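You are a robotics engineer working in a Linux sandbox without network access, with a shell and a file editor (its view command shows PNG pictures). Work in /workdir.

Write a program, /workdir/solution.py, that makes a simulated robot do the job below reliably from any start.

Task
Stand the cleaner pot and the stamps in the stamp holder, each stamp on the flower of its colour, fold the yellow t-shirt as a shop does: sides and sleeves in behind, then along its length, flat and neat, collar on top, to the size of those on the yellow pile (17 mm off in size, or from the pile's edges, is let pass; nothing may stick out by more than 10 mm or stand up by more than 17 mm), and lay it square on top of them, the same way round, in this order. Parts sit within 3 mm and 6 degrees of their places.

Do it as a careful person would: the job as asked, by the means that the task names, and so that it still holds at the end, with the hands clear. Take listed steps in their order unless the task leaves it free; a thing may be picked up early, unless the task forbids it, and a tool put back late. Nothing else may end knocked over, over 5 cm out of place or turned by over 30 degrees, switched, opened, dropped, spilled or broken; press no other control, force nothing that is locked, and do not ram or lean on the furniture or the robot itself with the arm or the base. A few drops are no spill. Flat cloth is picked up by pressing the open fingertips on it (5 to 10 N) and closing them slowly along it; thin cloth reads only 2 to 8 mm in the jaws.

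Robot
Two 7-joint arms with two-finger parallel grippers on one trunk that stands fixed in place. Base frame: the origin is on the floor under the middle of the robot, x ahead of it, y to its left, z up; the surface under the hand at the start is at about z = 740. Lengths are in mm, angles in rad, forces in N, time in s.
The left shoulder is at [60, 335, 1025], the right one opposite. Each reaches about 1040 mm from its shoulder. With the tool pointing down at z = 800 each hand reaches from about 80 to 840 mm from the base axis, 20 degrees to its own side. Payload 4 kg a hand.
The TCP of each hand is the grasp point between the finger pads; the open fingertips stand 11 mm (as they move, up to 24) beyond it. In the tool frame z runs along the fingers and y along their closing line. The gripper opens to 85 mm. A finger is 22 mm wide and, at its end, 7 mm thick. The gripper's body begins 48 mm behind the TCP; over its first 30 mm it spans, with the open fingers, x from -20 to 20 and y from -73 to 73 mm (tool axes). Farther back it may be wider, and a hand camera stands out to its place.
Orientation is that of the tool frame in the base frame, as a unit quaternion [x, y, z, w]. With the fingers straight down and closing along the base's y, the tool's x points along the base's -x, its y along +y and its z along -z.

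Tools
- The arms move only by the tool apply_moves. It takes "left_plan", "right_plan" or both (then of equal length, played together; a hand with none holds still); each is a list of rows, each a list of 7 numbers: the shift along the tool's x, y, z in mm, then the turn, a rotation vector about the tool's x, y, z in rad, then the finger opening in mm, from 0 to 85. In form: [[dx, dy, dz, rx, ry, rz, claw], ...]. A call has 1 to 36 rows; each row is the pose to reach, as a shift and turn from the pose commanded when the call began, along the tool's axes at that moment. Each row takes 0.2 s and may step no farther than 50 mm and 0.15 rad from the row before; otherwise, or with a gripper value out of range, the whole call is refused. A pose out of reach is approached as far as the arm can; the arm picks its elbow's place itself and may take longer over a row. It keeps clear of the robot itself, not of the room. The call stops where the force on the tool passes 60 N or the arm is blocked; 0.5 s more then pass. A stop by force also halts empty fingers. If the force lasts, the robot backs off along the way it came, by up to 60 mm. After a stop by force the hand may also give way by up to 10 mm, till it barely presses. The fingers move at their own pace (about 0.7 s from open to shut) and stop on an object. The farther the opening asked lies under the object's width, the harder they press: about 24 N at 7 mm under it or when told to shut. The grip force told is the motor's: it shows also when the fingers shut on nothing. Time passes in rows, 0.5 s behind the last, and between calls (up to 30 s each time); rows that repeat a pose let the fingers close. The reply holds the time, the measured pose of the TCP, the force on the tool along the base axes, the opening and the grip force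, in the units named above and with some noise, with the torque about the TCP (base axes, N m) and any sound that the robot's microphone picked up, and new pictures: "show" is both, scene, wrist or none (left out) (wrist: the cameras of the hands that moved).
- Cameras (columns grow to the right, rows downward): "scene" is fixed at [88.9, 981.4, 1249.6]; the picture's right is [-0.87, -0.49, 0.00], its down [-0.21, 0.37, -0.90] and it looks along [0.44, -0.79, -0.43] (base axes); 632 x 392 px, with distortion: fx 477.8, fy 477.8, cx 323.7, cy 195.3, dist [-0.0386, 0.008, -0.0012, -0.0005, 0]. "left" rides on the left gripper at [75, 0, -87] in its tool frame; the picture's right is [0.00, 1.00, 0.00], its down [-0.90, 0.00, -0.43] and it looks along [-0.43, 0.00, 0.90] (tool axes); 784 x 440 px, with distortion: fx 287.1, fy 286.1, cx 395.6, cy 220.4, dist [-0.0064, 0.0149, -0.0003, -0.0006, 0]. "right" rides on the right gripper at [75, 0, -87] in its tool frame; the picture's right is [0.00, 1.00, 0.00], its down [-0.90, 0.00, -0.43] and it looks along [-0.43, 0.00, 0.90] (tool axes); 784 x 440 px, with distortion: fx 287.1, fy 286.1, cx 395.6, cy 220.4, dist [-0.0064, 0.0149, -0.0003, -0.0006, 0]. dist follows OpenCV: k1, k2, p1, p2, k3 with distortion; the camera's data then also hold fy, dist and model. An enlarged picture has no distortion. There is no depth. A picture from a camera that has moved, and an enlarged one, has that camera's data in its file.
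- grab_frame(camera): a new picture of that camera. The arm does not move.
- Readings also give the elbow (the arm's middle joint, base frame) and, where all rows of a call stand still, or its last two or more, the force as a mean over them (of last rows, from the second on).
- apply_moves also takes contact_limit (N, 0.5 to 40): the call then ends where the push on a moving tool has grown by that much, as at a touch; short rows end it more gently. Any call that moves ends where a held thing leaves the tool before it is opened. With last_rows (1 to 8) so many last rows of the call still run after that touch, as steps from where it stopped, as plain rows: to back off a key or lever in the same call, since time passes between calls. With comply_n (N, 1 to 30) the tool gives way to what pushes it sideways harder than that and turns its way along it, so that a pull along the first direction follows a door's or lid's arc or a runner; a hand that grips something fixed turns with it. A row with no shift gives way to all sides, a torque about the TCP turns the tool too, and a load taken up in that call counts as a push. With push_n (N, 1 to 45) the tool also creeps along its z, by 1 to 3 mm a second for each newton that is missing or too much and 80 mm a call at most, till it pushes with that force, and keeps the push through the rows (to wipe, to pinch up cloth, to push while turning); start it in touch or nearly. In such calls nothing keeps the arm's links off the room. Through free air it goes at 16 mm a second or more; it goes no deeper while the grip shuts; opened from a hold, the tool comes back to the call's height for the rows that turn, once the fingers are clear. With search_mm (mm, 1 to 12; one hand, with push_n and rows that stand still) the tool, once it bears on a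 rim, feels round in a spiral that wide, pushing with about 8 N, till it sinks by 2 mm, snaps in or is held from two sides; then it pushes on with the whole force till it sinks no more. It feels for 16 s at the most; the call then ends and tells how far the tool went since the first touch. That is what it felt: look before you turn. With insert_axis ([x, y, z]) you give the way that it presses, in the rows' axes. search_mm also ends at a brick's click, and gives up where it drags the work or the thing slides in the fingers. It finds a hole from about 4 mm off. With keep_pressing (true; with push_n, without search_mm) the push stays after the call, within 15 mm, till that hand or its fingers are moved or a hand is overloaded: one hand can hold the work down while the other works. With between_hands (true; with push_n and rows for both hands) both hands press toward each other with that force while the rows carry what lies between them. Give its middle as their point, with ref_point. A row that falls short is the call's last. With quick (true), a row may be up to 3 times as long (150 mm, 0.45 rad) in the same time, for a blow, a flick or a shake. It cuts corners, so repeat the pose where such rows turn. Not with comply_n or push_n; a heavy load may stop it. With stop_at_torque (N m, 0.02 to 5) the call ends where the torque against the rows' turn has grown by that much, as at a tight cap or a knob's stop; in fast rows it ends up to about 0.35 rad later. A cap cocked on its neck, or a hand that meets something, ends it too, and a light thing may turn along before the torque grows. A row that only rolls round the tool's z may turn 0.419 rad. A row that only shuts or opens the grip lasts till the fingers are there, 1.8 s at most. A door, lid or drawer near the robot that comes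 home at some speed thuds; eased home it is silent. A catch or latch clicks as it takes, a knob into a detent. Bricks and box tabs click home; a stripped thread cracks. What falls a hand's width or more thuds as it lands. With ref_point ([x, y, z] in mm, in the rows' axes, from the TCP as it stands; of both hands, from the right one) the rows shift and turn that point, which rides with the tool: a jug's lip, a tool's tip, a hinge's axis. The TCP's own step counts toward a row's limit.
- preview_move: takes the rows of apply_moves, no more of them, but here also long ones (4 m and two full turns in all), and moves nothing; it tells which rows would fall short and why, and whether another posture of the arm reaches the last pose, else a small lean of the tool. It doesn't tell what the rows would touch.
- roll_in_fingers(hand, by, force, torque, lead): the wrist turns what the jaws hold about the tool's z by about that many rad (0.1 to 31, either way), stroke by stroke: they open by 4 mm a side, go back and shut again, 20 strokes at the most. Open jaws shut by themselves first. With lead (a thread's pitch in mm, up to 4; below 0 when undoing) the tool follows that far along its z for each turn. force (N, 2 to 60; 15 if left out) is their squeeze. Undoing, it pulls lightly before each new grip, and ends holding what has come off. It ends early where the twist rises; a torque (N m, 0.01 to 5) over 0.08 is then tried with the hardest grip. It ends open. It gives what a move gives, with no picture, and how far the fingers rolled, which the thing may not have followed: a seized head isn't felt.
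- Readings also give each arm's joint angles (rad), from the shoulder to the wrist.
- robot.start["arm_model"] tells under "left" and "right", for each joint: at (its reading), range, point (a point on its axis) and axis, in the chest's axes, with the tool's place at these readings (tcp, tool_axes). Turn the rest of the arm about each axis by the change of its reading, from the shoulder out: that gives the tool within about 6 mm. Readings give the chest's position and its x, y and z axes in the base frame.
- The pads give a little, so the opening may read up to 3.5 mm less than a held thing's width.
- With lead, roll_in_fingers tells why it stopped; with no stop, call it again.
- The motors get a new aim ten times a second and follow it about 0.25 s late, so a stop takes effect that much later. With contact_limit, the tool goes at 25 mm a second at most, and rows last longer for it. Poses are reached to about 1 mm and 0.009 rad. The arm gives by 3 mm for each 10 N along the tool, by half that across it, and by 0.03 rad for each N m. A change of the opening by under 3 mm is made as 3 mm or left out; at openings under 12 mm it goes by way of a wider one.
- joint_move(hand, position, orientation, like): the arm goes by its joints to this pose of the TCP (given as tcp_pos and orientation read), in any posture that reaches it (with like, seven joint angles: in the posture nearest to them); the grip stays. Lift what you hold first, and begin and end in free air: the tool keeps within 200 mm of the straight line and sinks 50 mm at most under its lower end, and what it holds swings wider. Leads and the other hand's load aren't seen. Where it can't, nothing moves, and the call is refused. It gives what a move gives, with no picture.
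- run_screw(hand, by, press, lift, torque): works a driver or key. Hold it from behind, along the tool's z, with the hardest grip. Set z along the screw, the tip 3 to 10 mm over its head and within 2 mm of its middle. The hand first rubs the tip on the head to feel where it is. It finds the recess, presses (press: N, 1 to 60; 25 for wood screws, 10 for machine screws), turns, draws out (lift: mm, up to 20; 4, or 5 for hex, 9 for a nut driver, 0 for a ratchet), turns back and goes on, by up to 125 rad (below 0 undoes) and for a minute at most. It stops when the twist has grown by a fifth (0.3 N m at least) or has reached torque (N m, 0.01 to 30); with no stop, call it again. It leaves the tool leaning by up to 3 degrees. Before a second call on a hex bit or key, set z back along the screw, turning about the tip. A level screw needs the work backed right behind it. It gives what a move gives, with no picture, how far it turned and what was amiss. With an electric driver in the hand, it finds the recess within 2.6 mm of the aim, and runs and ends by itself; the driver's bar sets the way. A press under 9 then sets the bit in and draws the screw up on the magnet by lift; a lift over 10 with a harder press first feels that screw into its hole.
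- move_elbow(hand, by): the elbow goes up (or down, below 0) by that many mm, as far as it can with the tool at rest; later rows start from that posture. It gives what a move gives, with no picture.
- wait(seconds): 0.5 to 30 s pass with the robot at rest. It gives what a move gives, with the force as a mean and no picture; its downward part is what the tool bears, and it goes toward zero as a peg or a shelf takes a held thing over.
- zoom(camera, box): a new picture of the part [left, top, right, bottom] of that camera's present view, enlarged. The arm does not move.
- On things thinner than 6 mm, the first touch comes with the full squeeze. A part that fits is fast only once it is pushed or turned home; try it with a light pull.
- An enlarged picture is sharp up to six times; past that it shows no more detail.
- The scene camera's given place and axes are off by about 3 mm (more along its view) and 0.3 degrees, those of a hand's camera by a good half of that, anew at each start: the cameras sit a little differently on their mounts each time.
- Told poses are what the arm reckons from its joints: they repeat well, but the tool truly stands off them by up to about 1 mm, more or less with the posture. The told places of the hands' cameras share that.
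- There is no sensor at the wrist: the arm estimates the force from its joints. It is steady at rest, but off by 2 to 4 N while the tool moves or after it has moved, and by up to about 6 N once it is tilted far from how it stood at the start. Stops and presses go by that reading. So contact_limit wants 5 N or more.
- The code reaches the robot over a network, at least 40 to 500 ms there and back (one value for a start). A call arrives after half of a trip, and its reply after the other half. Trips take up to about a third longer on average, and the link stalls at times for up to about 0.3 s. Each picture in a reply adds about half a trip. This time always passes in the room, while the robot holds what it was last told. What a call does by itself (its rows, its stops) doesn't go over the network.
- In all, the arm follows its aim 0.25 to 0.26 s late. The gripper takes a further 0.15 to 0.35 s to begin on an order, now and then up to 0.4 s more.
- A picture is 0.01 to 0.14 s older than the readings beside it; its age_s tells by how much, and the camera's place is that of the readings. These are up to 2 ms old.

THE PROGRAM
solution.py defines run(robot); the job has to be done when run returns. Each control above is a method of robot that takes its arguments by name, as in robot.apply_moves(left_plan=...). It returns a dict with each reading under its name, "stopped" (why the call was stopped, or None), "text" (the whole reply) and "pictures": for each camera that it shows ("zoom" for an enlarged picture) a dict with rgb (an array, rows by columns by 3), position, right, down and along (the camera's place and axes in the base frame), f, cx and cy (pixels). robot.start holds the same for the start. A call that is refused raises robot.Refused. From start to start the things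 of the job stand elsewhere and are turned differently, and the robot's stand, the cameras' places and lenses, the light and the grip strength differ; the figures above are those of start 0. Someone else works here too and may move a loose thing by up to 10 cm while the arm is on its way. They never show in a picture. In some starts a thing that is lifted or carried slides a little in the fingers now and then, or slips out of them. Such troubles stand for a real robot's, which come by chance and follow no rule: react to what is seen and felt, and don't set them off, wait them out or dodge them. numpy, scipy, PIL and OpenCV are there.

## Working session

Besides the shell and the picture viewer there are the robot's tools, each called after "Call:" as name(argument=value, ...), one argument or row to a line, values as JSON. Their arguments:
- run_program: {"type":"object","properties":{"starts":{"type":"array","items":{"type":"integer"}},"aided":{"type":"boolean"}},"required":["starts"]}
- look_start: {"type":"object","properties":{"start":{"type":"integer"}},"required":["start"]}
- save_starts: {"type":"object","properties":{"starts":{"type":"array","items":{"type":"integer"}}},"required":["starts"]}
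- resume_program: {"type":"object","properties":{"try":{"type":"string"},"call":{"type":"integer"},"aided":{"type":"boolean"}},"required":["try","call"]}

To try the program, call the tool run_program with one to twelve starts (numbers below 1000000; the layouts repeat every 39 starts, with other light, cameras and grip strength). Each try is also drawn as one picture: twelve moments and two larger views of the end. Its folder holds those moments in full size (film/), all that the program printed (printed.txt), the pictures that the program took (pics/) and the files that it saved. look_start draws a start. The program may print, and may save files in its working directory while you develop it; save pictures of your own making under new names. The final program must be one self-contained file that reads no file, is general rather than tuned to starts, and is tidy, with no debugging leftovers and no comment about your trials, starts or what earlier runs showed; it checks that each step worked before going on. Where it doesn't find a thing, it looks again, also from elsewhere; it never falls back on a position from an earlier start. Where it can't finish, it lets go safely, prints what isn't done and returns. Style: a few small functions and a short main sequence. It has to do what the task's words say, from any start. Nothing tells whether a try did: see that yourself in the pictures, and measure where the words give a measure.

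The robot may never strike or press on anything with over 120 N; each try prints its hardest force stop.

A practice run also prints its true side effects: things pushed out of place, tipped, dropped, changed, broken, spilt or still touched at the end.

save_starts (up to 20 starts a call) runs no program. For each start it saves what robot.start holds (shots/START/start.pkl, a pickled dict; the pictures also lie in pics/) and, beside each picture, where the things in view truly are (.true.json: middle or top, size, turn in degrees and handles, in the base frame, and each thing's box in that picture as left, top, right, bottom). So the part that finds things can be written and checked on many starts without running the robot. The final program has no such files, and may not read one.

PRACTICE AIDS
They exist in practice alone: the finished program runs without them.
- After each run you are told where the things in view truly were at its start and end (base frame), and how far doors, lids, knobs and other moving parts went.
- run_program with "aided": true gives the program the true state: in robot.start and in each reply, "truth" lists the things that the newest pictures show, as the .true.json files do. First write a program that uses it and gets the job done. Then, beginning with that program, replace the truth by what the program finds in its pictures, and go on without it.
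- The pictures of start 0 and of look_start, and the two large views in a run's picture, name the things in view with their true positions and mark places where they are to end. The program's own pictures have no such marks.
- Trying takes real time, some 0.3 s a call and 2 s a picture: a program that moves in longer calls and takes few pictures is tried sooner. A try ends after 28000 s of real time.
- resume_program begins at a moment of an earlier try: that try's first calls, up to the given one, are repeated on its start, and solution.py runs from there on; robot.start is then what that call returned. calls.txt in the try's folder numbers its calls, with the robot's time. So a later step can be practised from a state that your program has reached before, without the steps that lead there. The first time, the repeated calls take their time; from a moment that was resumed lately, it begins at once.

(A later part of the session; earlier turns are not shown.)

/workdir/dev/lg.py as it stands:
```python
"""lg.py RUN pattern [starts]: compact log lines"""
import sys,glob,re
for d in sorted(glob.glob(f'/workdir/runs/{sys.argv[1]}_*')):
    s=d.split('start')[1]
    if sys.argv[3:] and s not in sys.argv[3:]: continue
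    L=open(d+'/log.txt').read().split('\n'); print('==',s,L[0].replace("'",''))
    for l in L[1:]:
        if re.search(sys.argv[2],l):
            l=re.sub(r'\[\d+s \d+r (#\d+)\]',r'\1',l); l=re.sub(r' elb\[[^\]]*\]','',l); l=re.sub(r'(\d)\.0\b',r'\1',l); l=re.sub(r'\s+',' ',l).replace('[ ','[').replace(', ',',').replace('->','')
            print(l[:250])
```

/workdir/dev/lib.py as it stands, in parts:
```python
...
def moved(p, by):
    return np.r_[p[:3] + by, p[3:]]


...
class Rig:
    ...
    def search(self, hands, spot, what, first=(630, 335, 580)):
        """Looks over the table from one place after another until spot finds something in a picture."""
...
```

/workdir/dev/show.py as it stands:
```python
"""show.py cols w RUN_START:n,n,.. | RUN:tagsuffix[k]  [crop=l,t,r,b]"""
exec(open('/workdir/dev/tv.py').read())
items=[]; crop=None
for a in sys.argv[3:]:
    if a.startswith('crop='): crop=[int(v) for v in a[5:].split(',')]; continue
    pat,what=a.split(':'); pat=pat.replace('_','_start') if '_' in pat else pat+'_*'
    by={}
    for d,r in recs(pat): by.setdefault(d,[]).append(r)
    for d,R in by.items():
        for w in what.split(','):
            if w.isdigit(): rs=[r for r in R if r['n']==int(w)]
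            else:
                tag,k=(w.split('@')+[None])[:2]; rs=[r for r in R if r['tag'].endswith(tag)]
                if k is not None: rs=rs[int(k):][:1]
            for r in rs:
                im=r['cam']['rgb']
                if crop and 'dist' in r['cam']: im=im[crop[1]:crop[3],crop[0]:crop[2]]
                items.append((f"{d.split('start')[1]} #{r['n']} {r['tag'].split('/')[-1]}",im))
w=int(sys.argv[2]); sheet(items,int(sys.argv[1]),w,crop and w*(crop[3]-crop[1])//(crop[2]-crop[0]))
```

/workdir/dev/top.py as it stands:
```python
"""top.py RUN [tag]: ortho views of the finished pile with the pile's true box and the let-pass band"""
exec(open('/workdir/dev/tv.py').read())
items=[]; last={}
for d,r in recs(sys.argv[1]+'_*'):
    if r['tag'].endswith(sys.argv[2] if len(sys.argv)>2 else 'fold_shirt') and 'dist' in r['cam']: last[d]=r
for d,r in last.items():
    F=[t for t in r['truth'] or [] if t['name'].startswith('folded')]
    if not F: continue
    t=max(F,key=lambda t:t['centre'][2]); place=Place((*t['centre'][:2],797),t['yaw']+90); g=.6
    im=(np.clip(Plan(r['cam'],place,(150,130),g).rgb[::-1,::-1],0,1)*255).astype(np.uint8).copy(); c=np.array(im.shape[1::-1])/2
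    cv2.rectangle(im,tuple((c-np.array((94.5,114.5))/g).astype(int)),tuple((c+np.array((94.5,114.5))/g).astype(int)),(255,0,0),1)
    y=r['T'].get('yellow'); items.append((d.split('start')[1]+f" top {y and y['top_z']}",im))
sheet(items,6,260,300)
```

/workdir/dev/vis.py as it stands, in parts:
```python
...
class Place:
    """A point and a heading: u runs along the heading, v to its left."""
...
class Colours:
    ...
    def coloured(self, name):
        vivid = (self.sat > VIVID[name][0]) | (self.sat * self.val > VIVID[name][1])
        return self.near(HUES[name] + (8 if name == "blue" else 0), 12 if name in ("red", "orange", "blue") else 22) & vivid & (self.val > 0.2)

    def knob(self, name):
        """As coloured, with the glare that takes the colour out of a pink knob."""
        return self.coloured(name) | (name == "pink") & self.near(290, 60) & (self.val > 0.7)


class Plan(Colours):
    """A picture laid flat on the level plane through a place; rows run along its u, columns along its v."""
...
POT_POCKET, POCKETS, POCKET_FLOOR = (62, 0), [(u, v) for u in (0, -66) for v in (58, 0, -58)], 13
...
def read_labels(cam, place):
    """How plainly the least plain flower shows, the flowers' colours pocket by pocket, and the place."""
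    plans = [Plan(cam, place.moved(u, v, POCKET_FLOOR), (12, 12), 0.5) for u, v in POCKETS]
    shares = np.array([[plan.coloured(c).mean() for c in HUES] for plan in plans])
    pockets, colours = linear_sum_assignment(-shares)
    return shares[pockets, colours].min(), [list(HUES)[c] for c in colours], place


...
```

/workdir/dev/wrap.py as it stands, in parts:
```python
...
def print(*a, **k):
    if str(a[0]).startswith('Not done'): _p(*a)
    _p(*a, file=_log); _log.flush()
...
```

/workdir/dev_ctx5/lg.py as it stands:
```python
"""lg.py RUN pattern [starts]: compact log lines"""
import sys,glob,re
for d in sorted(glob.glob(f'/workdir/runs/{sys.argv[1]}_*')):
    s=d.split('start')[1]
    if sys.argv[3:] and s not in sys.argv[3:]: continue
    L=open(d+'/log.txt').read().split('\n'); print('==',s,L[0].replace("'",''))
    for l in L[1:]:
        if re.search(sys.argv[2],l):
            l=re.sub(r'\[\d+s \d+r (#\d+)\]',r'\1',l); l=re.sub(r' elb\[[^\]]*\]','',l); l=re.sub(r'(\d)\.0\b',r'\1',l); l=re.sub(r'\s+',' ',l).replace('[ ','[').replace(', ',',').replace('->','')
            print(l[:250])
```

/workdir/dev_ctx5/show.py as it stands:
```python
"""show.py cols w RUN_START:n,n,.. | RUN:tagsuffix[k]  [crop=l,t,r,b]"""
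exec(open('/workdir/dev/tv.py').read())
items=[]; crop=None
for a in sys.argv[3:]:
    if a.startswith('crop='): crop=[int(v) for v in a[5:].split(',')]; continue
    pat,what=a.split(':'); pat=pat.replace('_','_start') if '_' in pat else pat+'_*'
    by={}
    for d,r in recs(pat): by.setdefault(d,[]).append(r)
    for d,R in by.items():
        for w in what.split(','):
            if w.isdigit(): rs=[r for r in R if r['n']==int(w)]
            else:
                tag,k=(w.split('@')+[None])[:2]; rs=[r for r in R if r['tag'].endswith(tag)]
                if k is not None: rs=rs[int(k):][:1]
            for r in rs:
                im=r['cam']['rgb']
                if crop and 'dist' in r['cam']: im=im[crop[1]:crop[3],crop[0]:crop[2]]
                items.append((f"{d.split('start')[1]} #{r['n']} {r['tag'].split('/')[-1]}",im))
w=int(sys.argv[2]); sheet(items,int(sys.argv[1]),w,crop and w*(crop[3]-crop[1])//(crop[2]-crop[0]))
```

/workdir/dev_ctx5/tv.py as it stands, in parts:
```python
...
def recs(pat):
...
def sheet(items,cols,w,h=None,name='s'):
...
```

```bash
cd /workdir && python3 dev/lg.py 025 '.' 359 378 | cut -c1-200; python3 dev/show.py 4 390 025_359:find 025_378:find; cat > dev/lab.py <<'E'
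exec(open('/workdir/dev/tv.py').read())
seen=set(); out=[]
for pat in sys.argv[1:]:
  for d,r in recs(pat):
    if r['tag']=='find' and 'dist' not in r['cam'] and d not in seen and 'holder' in r['T']:
        seen.add(d); t=r['T']['holder']; pl=Place((*t['centre'][:2],740),t['yaw']+90); cam=r['cam']
        plans=[Plan(cam,pl.moved(u,v,POCKET_FLOOR),(12,12),.5) for u,v in POCKETS]
        sh=np.array([p.coloured(c).mean() for p,c in zip(plans,['purple','pink','orange','red','blue','green'])])
        sc=sorted(read_labels(cam,pl.moved(turn=a))[0] for a in (90,180,-90))
        out.append((sh.min(),d,(sh*100).astype(int),round(sc[-1],2),cam['gain']*255))
for o in sorted(out,key=lambda o:o[0])[:10]: print(*o[1:])
print(len(out))
E
python3 dev/lab.py '02[2-5]_*'
```

```text
== 359 layout 8 {stereo: 1}
#6 search  P(578,396,740,0) 
#8 refit  True ('P(572.8,397.3,740,-0.1)',0,[[571,400,751],-90,0])
Not done: fill the stamp holder,fold the t-shirt,lay it on the pile (the flowers in the stamp holder cannot be made out)
== 378 layout 27 {stereo: 1}
#6 search  P(678,255.6,740,0) 
#8 refit  True ('P(670.2,250.6,740,0.1)',0,[[671,250,751],-90,0])
Not done: fill the stamp holder,fold the t-shirt,lay it on the pile (the flowers in the stamp holder cannot be made out)
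025_start359 [60  0 44 57 53 59] 0.0 [0.6 0.7 0.7]
025_start378 [62  1 46 57 55 61] 0.0 [0.7 0.7 0.7]
023_start313 [60 42 50 55 50 59] 0.0 [0.7 0.7 0.8]
025_start388 [52 64 51 48 42 51] 0.0 [1.  0.9 0.9]
022_start279 [51 58 45 49 44 52] 0.0 [0.9 0.9 0.9]
023_start293 [56 67 52 52 46 55] 0.0 [1. 1. 1.]
023_start294 [58 66 53 56 46 59] 0.0 [1.  1.  1.1]
024_start349 [56 66 51 50 47 58] 0.0 [1.  0.9 0.9]
022_start290 [58 66 51 54 47 57] 0.0 [1.  0.9 0.9]
023_start310 [56 64 54 54 47 57] 0.0 [0.9 0.9 0.9]
48
```

View /workdir/viz/s.png

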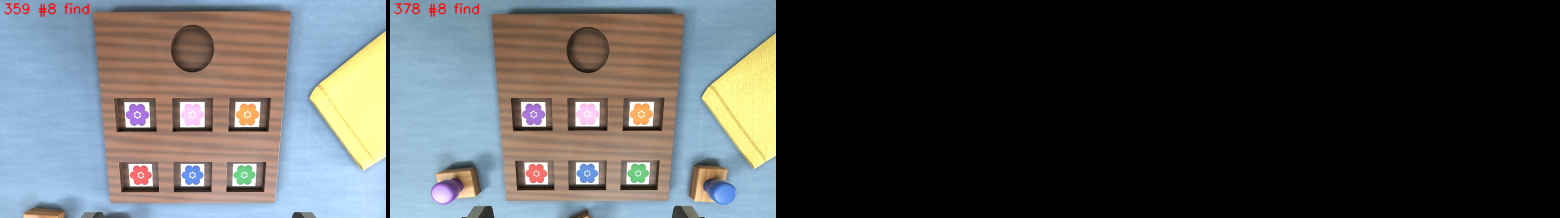

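```bash
cd /workdir && cat > /tmp/a.py <<'E'
exec(open('/workdir/dev/tv.py').read())
seen=set()
for pat in ('025_start359','025_start378','023_start313','025_start388'):
  for d,r in recs(pat):
    if r['tag']=='find' and 'dist' not in r['cam'] and d not in seen:
        seen.add(d); t=r['T']['holder']; pl=Place((*t['centre'][:2],740),t['yaw']+90); cam=r['cam']
        p=Plan(cam,pl.moved(0,0,POCKET_FLOOR),(12,12),.5); m=(np.hypot(p.u,p.v)>5)&(np.hypot(p.u,p.v)<8)
        print(d,np.median(p.rgb[m]/cam['gain'],0),np.median(p.hue[m]),np.median(p.sat[m]).round(2),np.median(p.val[m]).round(2),p.knob('pink').mean().round(2),(cam['gain']*255).round(2).tolist())
E
python3 /tmp/a.py; python3 dev/lg.py 025 'measure|holds|!!|lies_flat|is_strip|lay_again' 374 382 | cut -c1-230
```

```text
025_start359 [254.6 209.6 254.5] 289.29636 0.19 0.66 0.0 [0.64, 0.65, 0.67]
025_start378 [254.7 206.4 247.9] 286.99127 0.22 0.7 0.43 [0.67, 0.68, 0.73]
023_start313 [254.6 193.5 234.6] 307.97955 0.24 0.74 0.9 [0.74, 0.74, 0.78]
025_start388 [212.1 157.1 200.7] 329.6988 0.34 0.86 0.67 [1.04, 0.93, 0.92]
== 374 layout 23 {stereo: 1}
#169 holds  True l aim[27.7 4.4 189. 30. ] got[2.5 0.2 7. ] w3.5 r aim[29.6 4.7 189. 30. ] got[5.8 0.6 7.1] w4.9
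#175 measure  Cloth P(580,104.9,740,-90) area 116236 u -2..431 v 13:-109..144 106:-106..148 199:-106..151 292:-102..226 386:-102..171 ends -74:2..424 0:1..425 74:-2..422 [764]
#175 lies_flat  True 
#178 holds  True l aim[0. 0. 90. 36.] got[-15.6 -0.3 2.4] w3.2 r aim[7.7 26.9 254. 36. ] got[-14. 5.4 6.4] w2
#183 measure  Cloth P(565.7,111.3,740,-89.3) area 76695 u -1..438 v 14:-93..89 109:-90..91 204:-90..91 298:-86..89 393:-87..82 ends -74:8..420 0:6..431 74:-5..438 [771]
#183 is_strip  False 
#186 holds  True l aim[0. 0. 91.1 40. ] got[19.2 -0.6 3.9] w4.3 r aim[0. 0. 91.1 40. ] got[20.9 0.9 3.4] w3.5
#189 lay_again  None 
#192 measure  Cloth P(580,104.9,740,-90) area 116821 u 6..436 v 21:-109..148 114:-104..150 206:-105..151 298:-106..220 391:-112..172 ends -74:-2..436 0:6..430 74:7..427 [764]
#192 lies_flat  True 
#195 holds  True l aim[0. 0. 90. 36.] got[-15.5 -0.6 2.3] w3.2 r aim[6.1 21.1 254. 36. ] got[-13.1 6.3 5.7] w2.9
#200 measure  Cloth P(563.1,106.6,740,-89.7) area 77557 u -1..438 v 14:-89..84 109:-89..90 204:-89..93 298:-88..91 393:-92..86 ends -74:-1..427 0:3..429 74:-4..435 [768]
#200 is_strip  False 
#203 holds  True l aim[0. -0. 89.8 40. ] got[20. -1.5 4.1] w4.3 r aim[0. -0. 89.8 40. ] got[20.6 0.8 3.4] w4.3
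#206 lay_again  None 
#209 measure  Cloth P(580,104.9,740,-90) area 120042 u 10..440 v 25:-115..144 118:-113..151 210:-111..154 302:-107..225 395:-111..174 ends -74:7..441 0:11..434 74:10..433 [763]
#209 lies_flat  True 
#212 holds  True l aim[0. 0. 90. 36.] got[-16. 0.9 2.2] w2.9 r aim[7.2 25. 254. 36. ] got[-14.5 4.1 6.1] w2.9
#217 measure  Cloth P(555.6,100,740,-88.5) area 78611 u -1..438 v 14:-91..87 109:-91..93 203:-91..91 298:-89..90 393:-92..89 ends -74:-2..425 0:4..428 74:-4..436 [773]
#217 is_strip  True 
#220 holds  True r aim[-0.1 4. 181.5 40. ] got[2. 17.9 0.3] w3.5 l aim[18.1 -3.5 156.5 40. ] got[10.8 13.6 3.2] w4.1
#225 measure  Cloth P(566.4,-88.6,740,95.9) area 35562 u 0..212 v 15:-90..95 53:-95..94 91:-95..93 129:-96..97 167:-97..97 ends -74:-1..210 0:58..202 74:1..203 [774]
#232 measure  Cloth P(575.6,-179.5,740,94.8) area 35824 u 0..217 v 15:-91..93 54:-94..94 93:-94..94 132:-95..95 172:-95..95 ends -74:2..216 0:58..205 74:1..204 [772]
 !! #238 apply_moves lay_on_pile/stack/stack stopped in row 15 (right hand): the held thing left the tool; the commanded pose is now the measured one [] [191,14.9,1271] [437.1,-183.9,1141] [486.8,-18.9,766.4] [641.3,-5.6,767.2]
#239 holds  True l aim[12. 1. 274.8 64. ] got[3.8 -1.9 3.2] w8.1 r aim[-12.4 4. 274.8 64. ] got[1.8 2.3 2.7] w11.3
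 !! #240 apply_moves lay_on_pile/stack/stack/carry/carry None ['left hand out of reach,approached as far as the arm can: row 6 (row 6: the arm would meet the other arm; short by 21 mm and 0.035 rad)'] [169,-32.9,1209.1] [437,-309.
#247 measure  Cloth P(584.1,-170.3,740,95.4) area 36028 u -0..216 v 15:-94..95 54:-94..95 93:-94..93 132:-94..95 171:-94..94 ends -74:-1..216 0:31..203 74:1..206 [778]
 !! #253 apply_moves lay_on_pile/stack/stack stopped in row 16 (left hand): the held thing left the tool; the commanded pose is now the measured one [] [213.8,39.9,1287.1] [442.1,-198.1,1143.1] [495.2,-11.3,767] [646.3,1.8,767.7]
#254 holds  True l aim[11.9 1.1 275.4 64. ] got[6. -2.6 3.3] w8.1 r aim[-12.9 8.8 275.4 64. ] got[2.3 2.3 3.5] w10.4
 !! #255 apply_moves lay_on_pile/stack/stack/carry/carry None ['left hand out of reach,approached as far as the arm can: row 5 (row 5: the arm would meet the other arm; short by 15 mm and 0.035 rad)'] [176,-14.9,1236] [445,-273,11
#262 measure  Cloth P(587.2,-166.8,740,93.8) area 36498 u -1..215 v 14:-94..98 53:-95..96 92:-96..94 131:-97..96 170:-95..98 ends -74:-2..215 0:58..204 74:4..207 [775]
#268 holds  True l aim[12. 0.8 273.8 64. ] got[9.3 -0.7 1.1] w8.1 r aim[-12.8 12.2 273.8 64. ] got[-2.7 3.2 3.4] w9.6
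 !! #269 apply_moves lay_on_pile/stack/stack/carry/carry None ['left hand out of reach,approached as far as the arm can: row 6 (row 6: the arm would meet the other arm; short by 17 mm and 0.035 rad)'] [182,-24.9,1216.2] [442.9,-30
#276 measure  Cloth P(593.1,-163.5,740,93.9) area 36181 u -0..216 v 15:-93..99 54:-96..96 93:-98..94 132:-96..96 171:-94..97 ends -74:-2..215 0:61..203 74:9..211 [777]
 !! #282 apply_moves lay_on_pile/stack/stack stopped in row 19 (left hand): the held thing left the tool; the commanded pose is now the measured one [] [233.9,58,1295] [451.9,-221.1,1130.9] [511.5,-1.7,767.8] [651.9,8.3,768.7]
#283 holds  True l aim[12. 0.8 273.9 64. ] got[9.7 -2. 2.9] w8.1 r aim[-13.1 15.1 273.9 64. ] got[-3.4 6.1 4. ] w10.4
 !! #284 apply_moves lay_on_pile/stack/stack/carry/carry None ['left hand out of reach,approached as far as the arm can: row 6 (row 6: the arm would meet the other arm; short by 31 mm and 0.052 rad)'] [198.9,-0.9,1244.9] [444.9,-2
#291 measure  Cloth P(597.8,-156.9,740,91.9) area 37286 u -1..216 v 14:-94..99 53:-97..96 93:-99..96 132:-99..99 171:-99..100 ends -74:-3..211 0:54..206 74:8..209 [784]
== 382 layout 31 {stereo: 1}
#255 holds  True l aim[14.8 2.3 189. 30. ] got[-0.2 -0.4 5.2] w5.3 r aim[19.8 3.1 189. 30. ] got[1.9 1.4 5.1] w3.2
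#261 measure  Cloth P(480,257.2,740,-90) area 110506 u 4..432 v 19:-93..85 111:-93..200 203:-98..159 295:-99..201 387:-95..146 ends -74:1..423 0:7..426 74:22..425 [782]
#261 lies_flat  False 
#264 holds  True l aim[0. -0. 89.7 40. ] got[18.9 -0.9 2.3] w3.9 r aim[0. -0. 89.7 40. ] got[20.6 -0.3 3.5] w6.4
#267 lay_again  None 
#270 measure  Cloth P(480,257.2,740,-90) area 112008 u 7..439 v 22:-108..75 115:-107..185 208:-111..146 301:-111..189 394:-112..139 ends -74:4..437 0:11..438 74:28..423 [777]
#270 lies_flat  False 
#273 holds  True l aim[0. -0. 89.2 40. ] got[20.3 -0.5 2.7] w3.7 r aim[0. -0. 89.2 40. ] got[20.1 0.6 3.1] w4.4
#276 lay_again  None 
#279 measure  Cloth P(480,257.2,740,-90) area 116669 u 9..439 v 24:-93..104 116:-99..194 209:-101..159 302:-104..216 394:-102..165 ends -74:6..432 0:11..436 74:21..431 [775]
#279 lies_flat  False 
#282 holds  True l aim[0. -0. 88.7 40. ] got[19.3 -1.9 2.3] w4.4 r aim[0. -0. 88.7 40. ] got[19.7 -0.1 2.5] w6
#285 lay_again  None 
#288 measure  Cloth P(480,257.2,740,-90) area 116925 u 3..429 v 18:-112..107 110:-109..177 201:-108..147 292:-106..228 384:-100..157 ends -74:1..427 0:3..424 74:15..417 [775]
#288 lies_flat  False 
#291 holds  True l aim[0. 0. 91.9 40. ] got[19.6 -0.3 2.4] w4.4 r aim[0. 0. 91.9 40. ] got[19.4 1. 2.3] w4.8
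#294 lay_again  None 
```

```bash
cd /workdir && python3 dev/lg.py 025 'rescue|find_shirt|follow|DROP|!!|insert' 382 | cut -c1-200 | head -24; python3 dev/show.py 3 520 025_382:find_shirt@-1,measure
```

```text
== 382 layout 31 {stereo: 1}
#49 insert  True 
#61 insert  False 
#63 rescue  None 
#85 insert  True 
#103 insert  True 
#121 insert  True 
#155 insert  True 
#173 insert  True 
#197 insert  True 
#221 insert  True 
#239 insert  True 
#252 find_shirt  P(352.5,-33.9,740,9) 
#257 follow  True l[389.9 225.8 751.7 5.8 -0.7 89.8] w2.1 r[389.1 -140.2 752.6 18. -10.5 89.9] w2.8
#266 follow  True l[390.3 225.3 751.6 6. -0.5 90.2] w3.9 r[388.6 -138.9 753.2 17.8 -10.4 89.9] w4.8
#275 follow  True l[387.6 224.9 752.9 5.3 -0.4 89.9] w3.7 r[389.5 -139.9 752.4 17.8 -10.2 90.4] w4.4
#284 follow  True l[389. 224.6 752.6 5.8 -0.7 89.8] w3.9 r[389.5 -138.2 751.4 17.9 -10.1 89.9] w4.8
#293 follow  True l[388.4 223.9 753. 5.4 -0.2 90.1] w3.9 r[390. -139.9 751.5 17.8 -10.2 90.2] w4.4
```

View /workdir/viz/s.png

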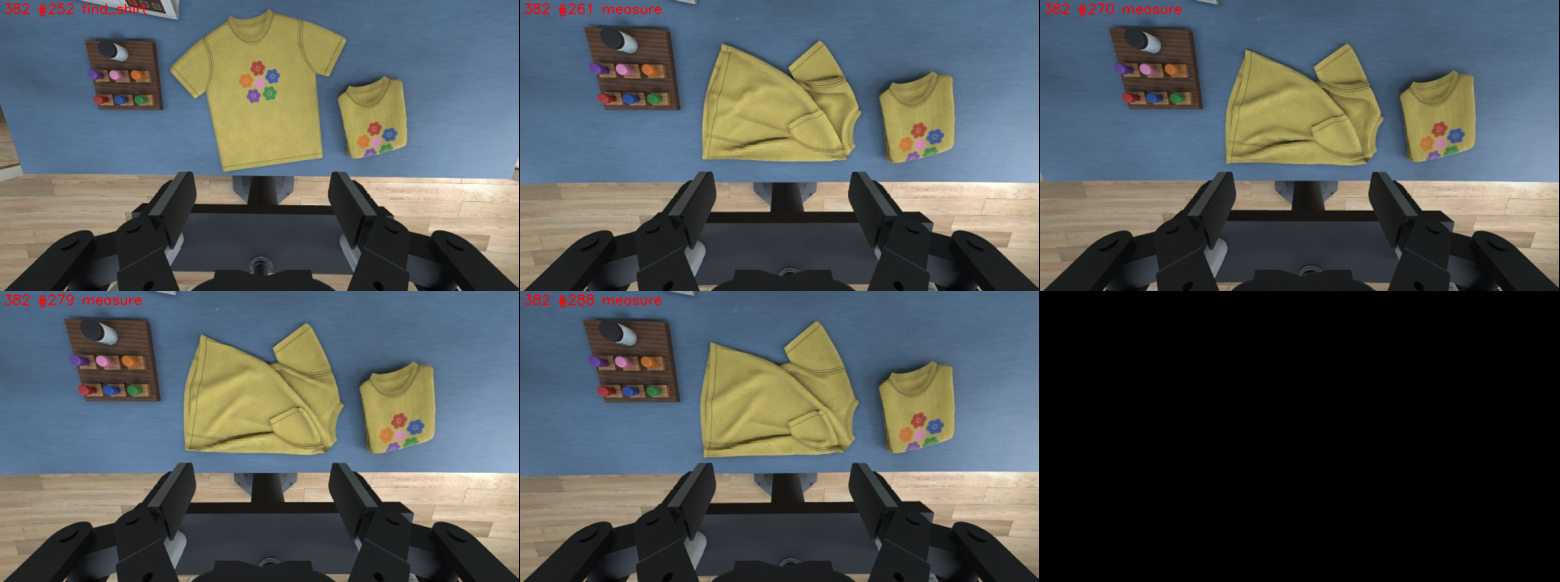

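```bash
cd /workdir && python3 - <<'E'
import glob,re
rows=[]
for d in sorted(glob.glob('runs/01[5-9]_*')+glob.glob('runs/02*_*')):
    try: L=open(d+'/log.txt').read()
    except: continue
    i=L.rfind('find_shirt')
    if i<0: continue
    T=L[i:]; h=re.search(r'holds  -> True l aim\[([^\]]*)\] got\[([^\]]*)\] w([\d.]+).*? r aim.*? w([\d.]+)',T); f=re.search(r'follow  -> \w+ l\[[^\]]*\] w([\d.]+) r\[[^\]]*\] w([\d.]+)',T); ok=re.search(r'lies_flat  -> (\w+)',T); m=re.search(r'measure.*? v (\S+) (\S+)',T)
    if h and f and ok: rows.append((float(f[1]),d[5:].replace('start',''),h[3],h[4],f[2],ok[1][0],h[1].split()[0],m[1]))
rows.sort(); print(len(rows))
for r in rows[:8]+[r for r in rows[8:] if r[5]=='F']: print(*r)
import numpy as np
print(np.percentile([float(r[2]) for r in rows],(5,25,50,75,95)),np.percentile([r[0] for r in rows],(5,25,50,75,95)),np.percentile([float(r[4]) for r in rows],(5,25,50,75,95)))
E
ls runs/025_start382/film; sed -n '253,259p' runs/025_start382/calls.txt | cut -c1-250
```

```text
91
1.6 022_276 1.9 4.3 2.7 T 8.9 15:-101..158
1.6 022_287 2.0 4.0 3.6 T 21.7 14:-101..158
1.7 016_78 1.9 4.1 3.6 T 0. 19:-98..156
1.9 017_122 4.0 4.5 2.4 T 4.9 11:-101..162
1.9 017_141 2.4 2.9 2.9 T 24.7 13:-102..161
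1.9 024_345 3.8 4.5 2.9 T 21.7 13:-106..154
1.9 025_375 1.9 4.4 3.0 T 24.7 18:-98..156
2.0 017_132 3.6 4.3 4.0 F 20.7 24:-95..55
2.1 025_382 5.3 3.2 2.8 F 14.8 19:-93..85
3.2 016_101 4.9 4.9 2.9 F 4.9 149:180..290
[2.55 3.65 4.4  4.8  5.3 ] [1.9  2.4  3.   3.55 4.  ] [2.35 2.8  3.   3.6  4.1 ]
00_0s.png
01_30s.png
02_58s.png
03_96s.png
04_124s.png
05_157s.png
06_199s.png
07_252s.png
08_312s.png
09_433s.png
10_551s.png
11_656s.png
253 477.5 s apply_moves
254 479.2 s apply_moves
255 488.3 s apply_moves
256 496.6 s apply_moves
257 499.9 s apply_moves
258 503.2 s apply_moves
259 507.8 s apply_moves
```

```bash
cd /workdir && python3 dev/lg.py 025 'patted|!!|lies_square|lay_again|rescue' 356 360 369 388 364 375 352 363 | grep -v stereo | cut -c1-150; python3 dev/top.py 025 lies_square; python3 dev/reg.py 025 | head -9;  python3 dev/op3.py 025 | tail -5
```

```text
patted [99.3 100.6 -107. 98.2 -96.7 -99.5 119.4 -71. ] hem [70. 39.3 84.8 -63.8] neck [120.1 8.7] 809
#255 lies_square  True 
 !! #178 apply_moves lay_on_pile/slide_nearer stopped in row 2 (right hand): the held thing left the tool; the commanded pose is now the measured one 
patted [96.1 -100.8 97.5 85.1 -108. 81.6 -98.3 -103.5] hem [84.8 31.1 77.6 -46.5] neck [101.7 -8.9] 811
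#238 lies_square  True 
patted [101.6 -86.9 100.8 91.3 -101.6 84.3 -103.1 -103.7] hem [80.4 21.9 85.9 -48.3] neck [106.4 -6. ] 811
#300 lies_square  True 
patted [103. -95.6 102.2 81.8 -102.7 85.1 -105. -101.9] hem [80. 21.7 81.5 -59.3] neck [107.3 -13.8] 813
#257 lies_square  True 
patted [110.7 88.8 -102.3 90.5 -103.2 -97.8 118.2 -81.4] hem [81.2 30.4 81.8 -54.4] neck [120. 1.8] 811
#255 lies_square  True 
 !! #229 apply_moves lay_on_pile/stack/stack stopped in row 18 (right hand): the held thing left the tool; the commanded pose is now the measured one 
patted [103.6 -82.6 99.2 94.5 -110.7 88.1 -103. -99.3] hem [77. 35.3 84.5 -51.1] neck [108.7 -2.9] 810
#281 lies_square  True 
patted [101.6 95.2 -94.5 104.2 -106.1 -91. 91.7 -89.3] hem [89.5 43.2 84.9 -58.2] neck [111.8 -7. ] 812
#291 lies_square  True 
 !! #45 apply_moves advance/insert/set_down stopped in row 14 (left hand): the held thing left the tool; the commanded pose is now the measured one []
patted [127.3 -52.5 93.4 106.2 -107. 87.4 -96.9 -98.3] hem [73.6 31.2 84.1 -49.4] neck [119.5 12.2] 814
#324 lies_square  True 
start leanL leanR slideL slideR rearL rearR frontL frontR rearv frontv neck wr wf
[[ 352    0    0   -2    2 -107  -96   99  120    0   16  119    8  198  171]
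 [ 356    0    0   -3    1 -106 -105   95   93   -8   -7  102  -10  177  188]
 [ 360    0    0   -2    2 -100  -99  102   95   -9   -1  105   -7  189  181]
 [ 363    0    0   -1    3 -100 -104  102  102   -8   -6  108  -13  188  172]
 [ 364    2    0   -2    2 -100 -100  111  118   -4    1  119    1  189  166]
 [ 369    0    0   -2    2 -108 -100   99  104   -6    5  108   -3  188  175]
 [ 375    0    0   -2    1  -90 -104  101   92    6    2  112   -7  196  183]
 [ 388    0    0   -1    3 -107  -94   94  123   -4   26  118   12  188  158]]
[366.8 504.4 224.7  11.5   6.6   4.1  10.3  16.3  17.  222.6 228.7 -96.8  95.9 -94.3  96.8 -87.4  91.8  65.4   4.9   0.1   1. ]
[10.4 28.1 76.3  3.3  0.9  3.5  4.3  3.9  5.   6.3  5.9  2.8  4.4  2.6  2.9  5.1  4.8  5.7  6.6  2.6  1.9]
rear skew [0.04, 0.3] 4.7
front skew [-0.05, 6.59] 6.9
print [-0.03, 0.47] 2.6
```

View /workdir/viz/s.png

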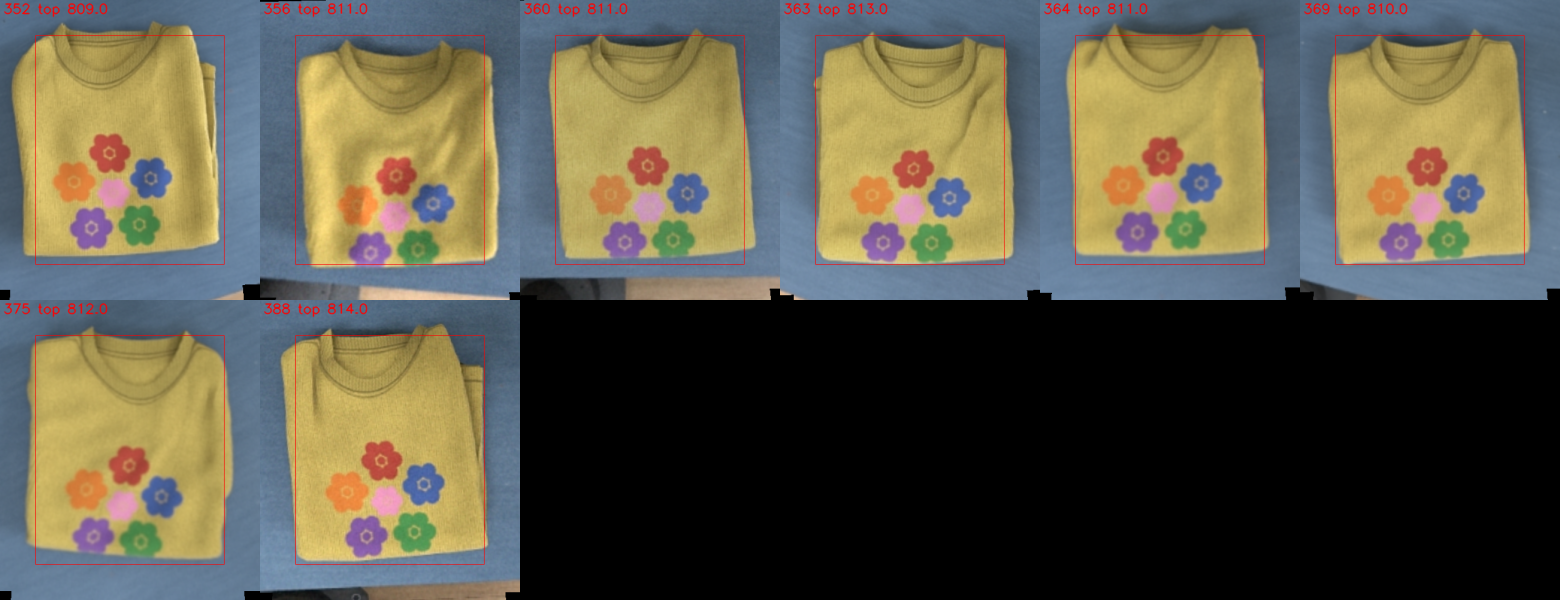

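```bash
cd /workdir && cat > dev/pk2.py <<'E'
"""pk2.py RUN [starts]: last strip view, and each packet view, laid flat"""
exec(open('/workdir/dev/tv.py').read())
import re
items=[]; by={}
for d,r in recs(sys.argv[1]+'_*'):
    if r['tag'].endswith('measure') and (len(sys.argv)<3 or d.split('start')[1] in sys.argv[2:]): by.setdefault(d,[]).append(r)
for d,R in by.items():
    L=open(f'/workdir/runs/{d}/log.txt').read(); ms={int(m[0]):Place((float(m[1]),float(m[2]),740),float(m[3])) for m in re.findall(r'#(\d+)\] measure  -> Cloth P\(([-\d.]+),([-\d.]+),740,([-\d.]+)\)',L)}
    rs=[r for r in R if r['hand']=='right'][-1:]+[r for r in R if r['hand']=='left'][:2]
    for r in rs:
        pl=ms[r['n']]; big=r['hand']=='right'; g=.9 if big else .6
        im=(np.clip(Plan(r['cam'],pl.moved(220,0,10) if big else pl.moved(110,0,18),(235,130) if big else (150,130),g).rgb[::-1,::-1],0,1)*255).astype(np.uint8).copy(); c=np.array(im.shape[1::-1])/2; h=np.array((93,220 if big else 110))/g
        cv2.rectangle(im,tuple((c-h).astype(int)),tuple((c+h).astype(int)),(255,0,0),1); items.append((d.split('start')[1]+f" #{r['n']}",im))
    items+=[('',np.zeros((9,9,3),np.uint8))]*(3-len(rs))
sheet(items,6,260,330)
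E
python3 dev/pk2.py 025 352 388 364 356 360 375; python3 dev/op3.py 025 | head -10
```

```text
start x y Ltilt Rtilt | rearL rearR frontL frontR | v@40 v@170 v@208 | flower u v ang | sq
[[ 352  480  294    9    7    7   14   17   20  225  236  -96  100  -96   98  -89   94   72    6    0    0]
 [ 356  472  302    7    6    7   14   19   22  231  228 -101   91  -96   94  -95   95   68    2    0    2]
 [ 360  476  291    8    7    6   13   18   18  224  228 -100   94  -92   96  -91   91   65    4    0    3]
 [ 363  515  111   16    5    0    5   16   19  221  232  -99   92  -91   96  -87   92   65    5    0    3]
 [ 364  474  237   10    8    2    7   13   13  223  225  -93  100  -94   99  -81   93   68   15    0   -1]
 [ 369  526  255   11    8    7   13   23   25  230  236  -99   97  -95   96  -93   97   73    9    0    0]
 [ 374  556  100   16    6    0    5    8   16  208  225  -93   89  -90  103  -83   84   56  -10    6    4]
 [ 375  522  155   16    5    0    5   18    8  221  216  -97  103  -97   98  -88   97   56   11   -5   -1]
 [ 388  519  278   12    8    9   16   15   12  220  232  -94   97  -98   92  -79   83   66    2    0   -2]]
```

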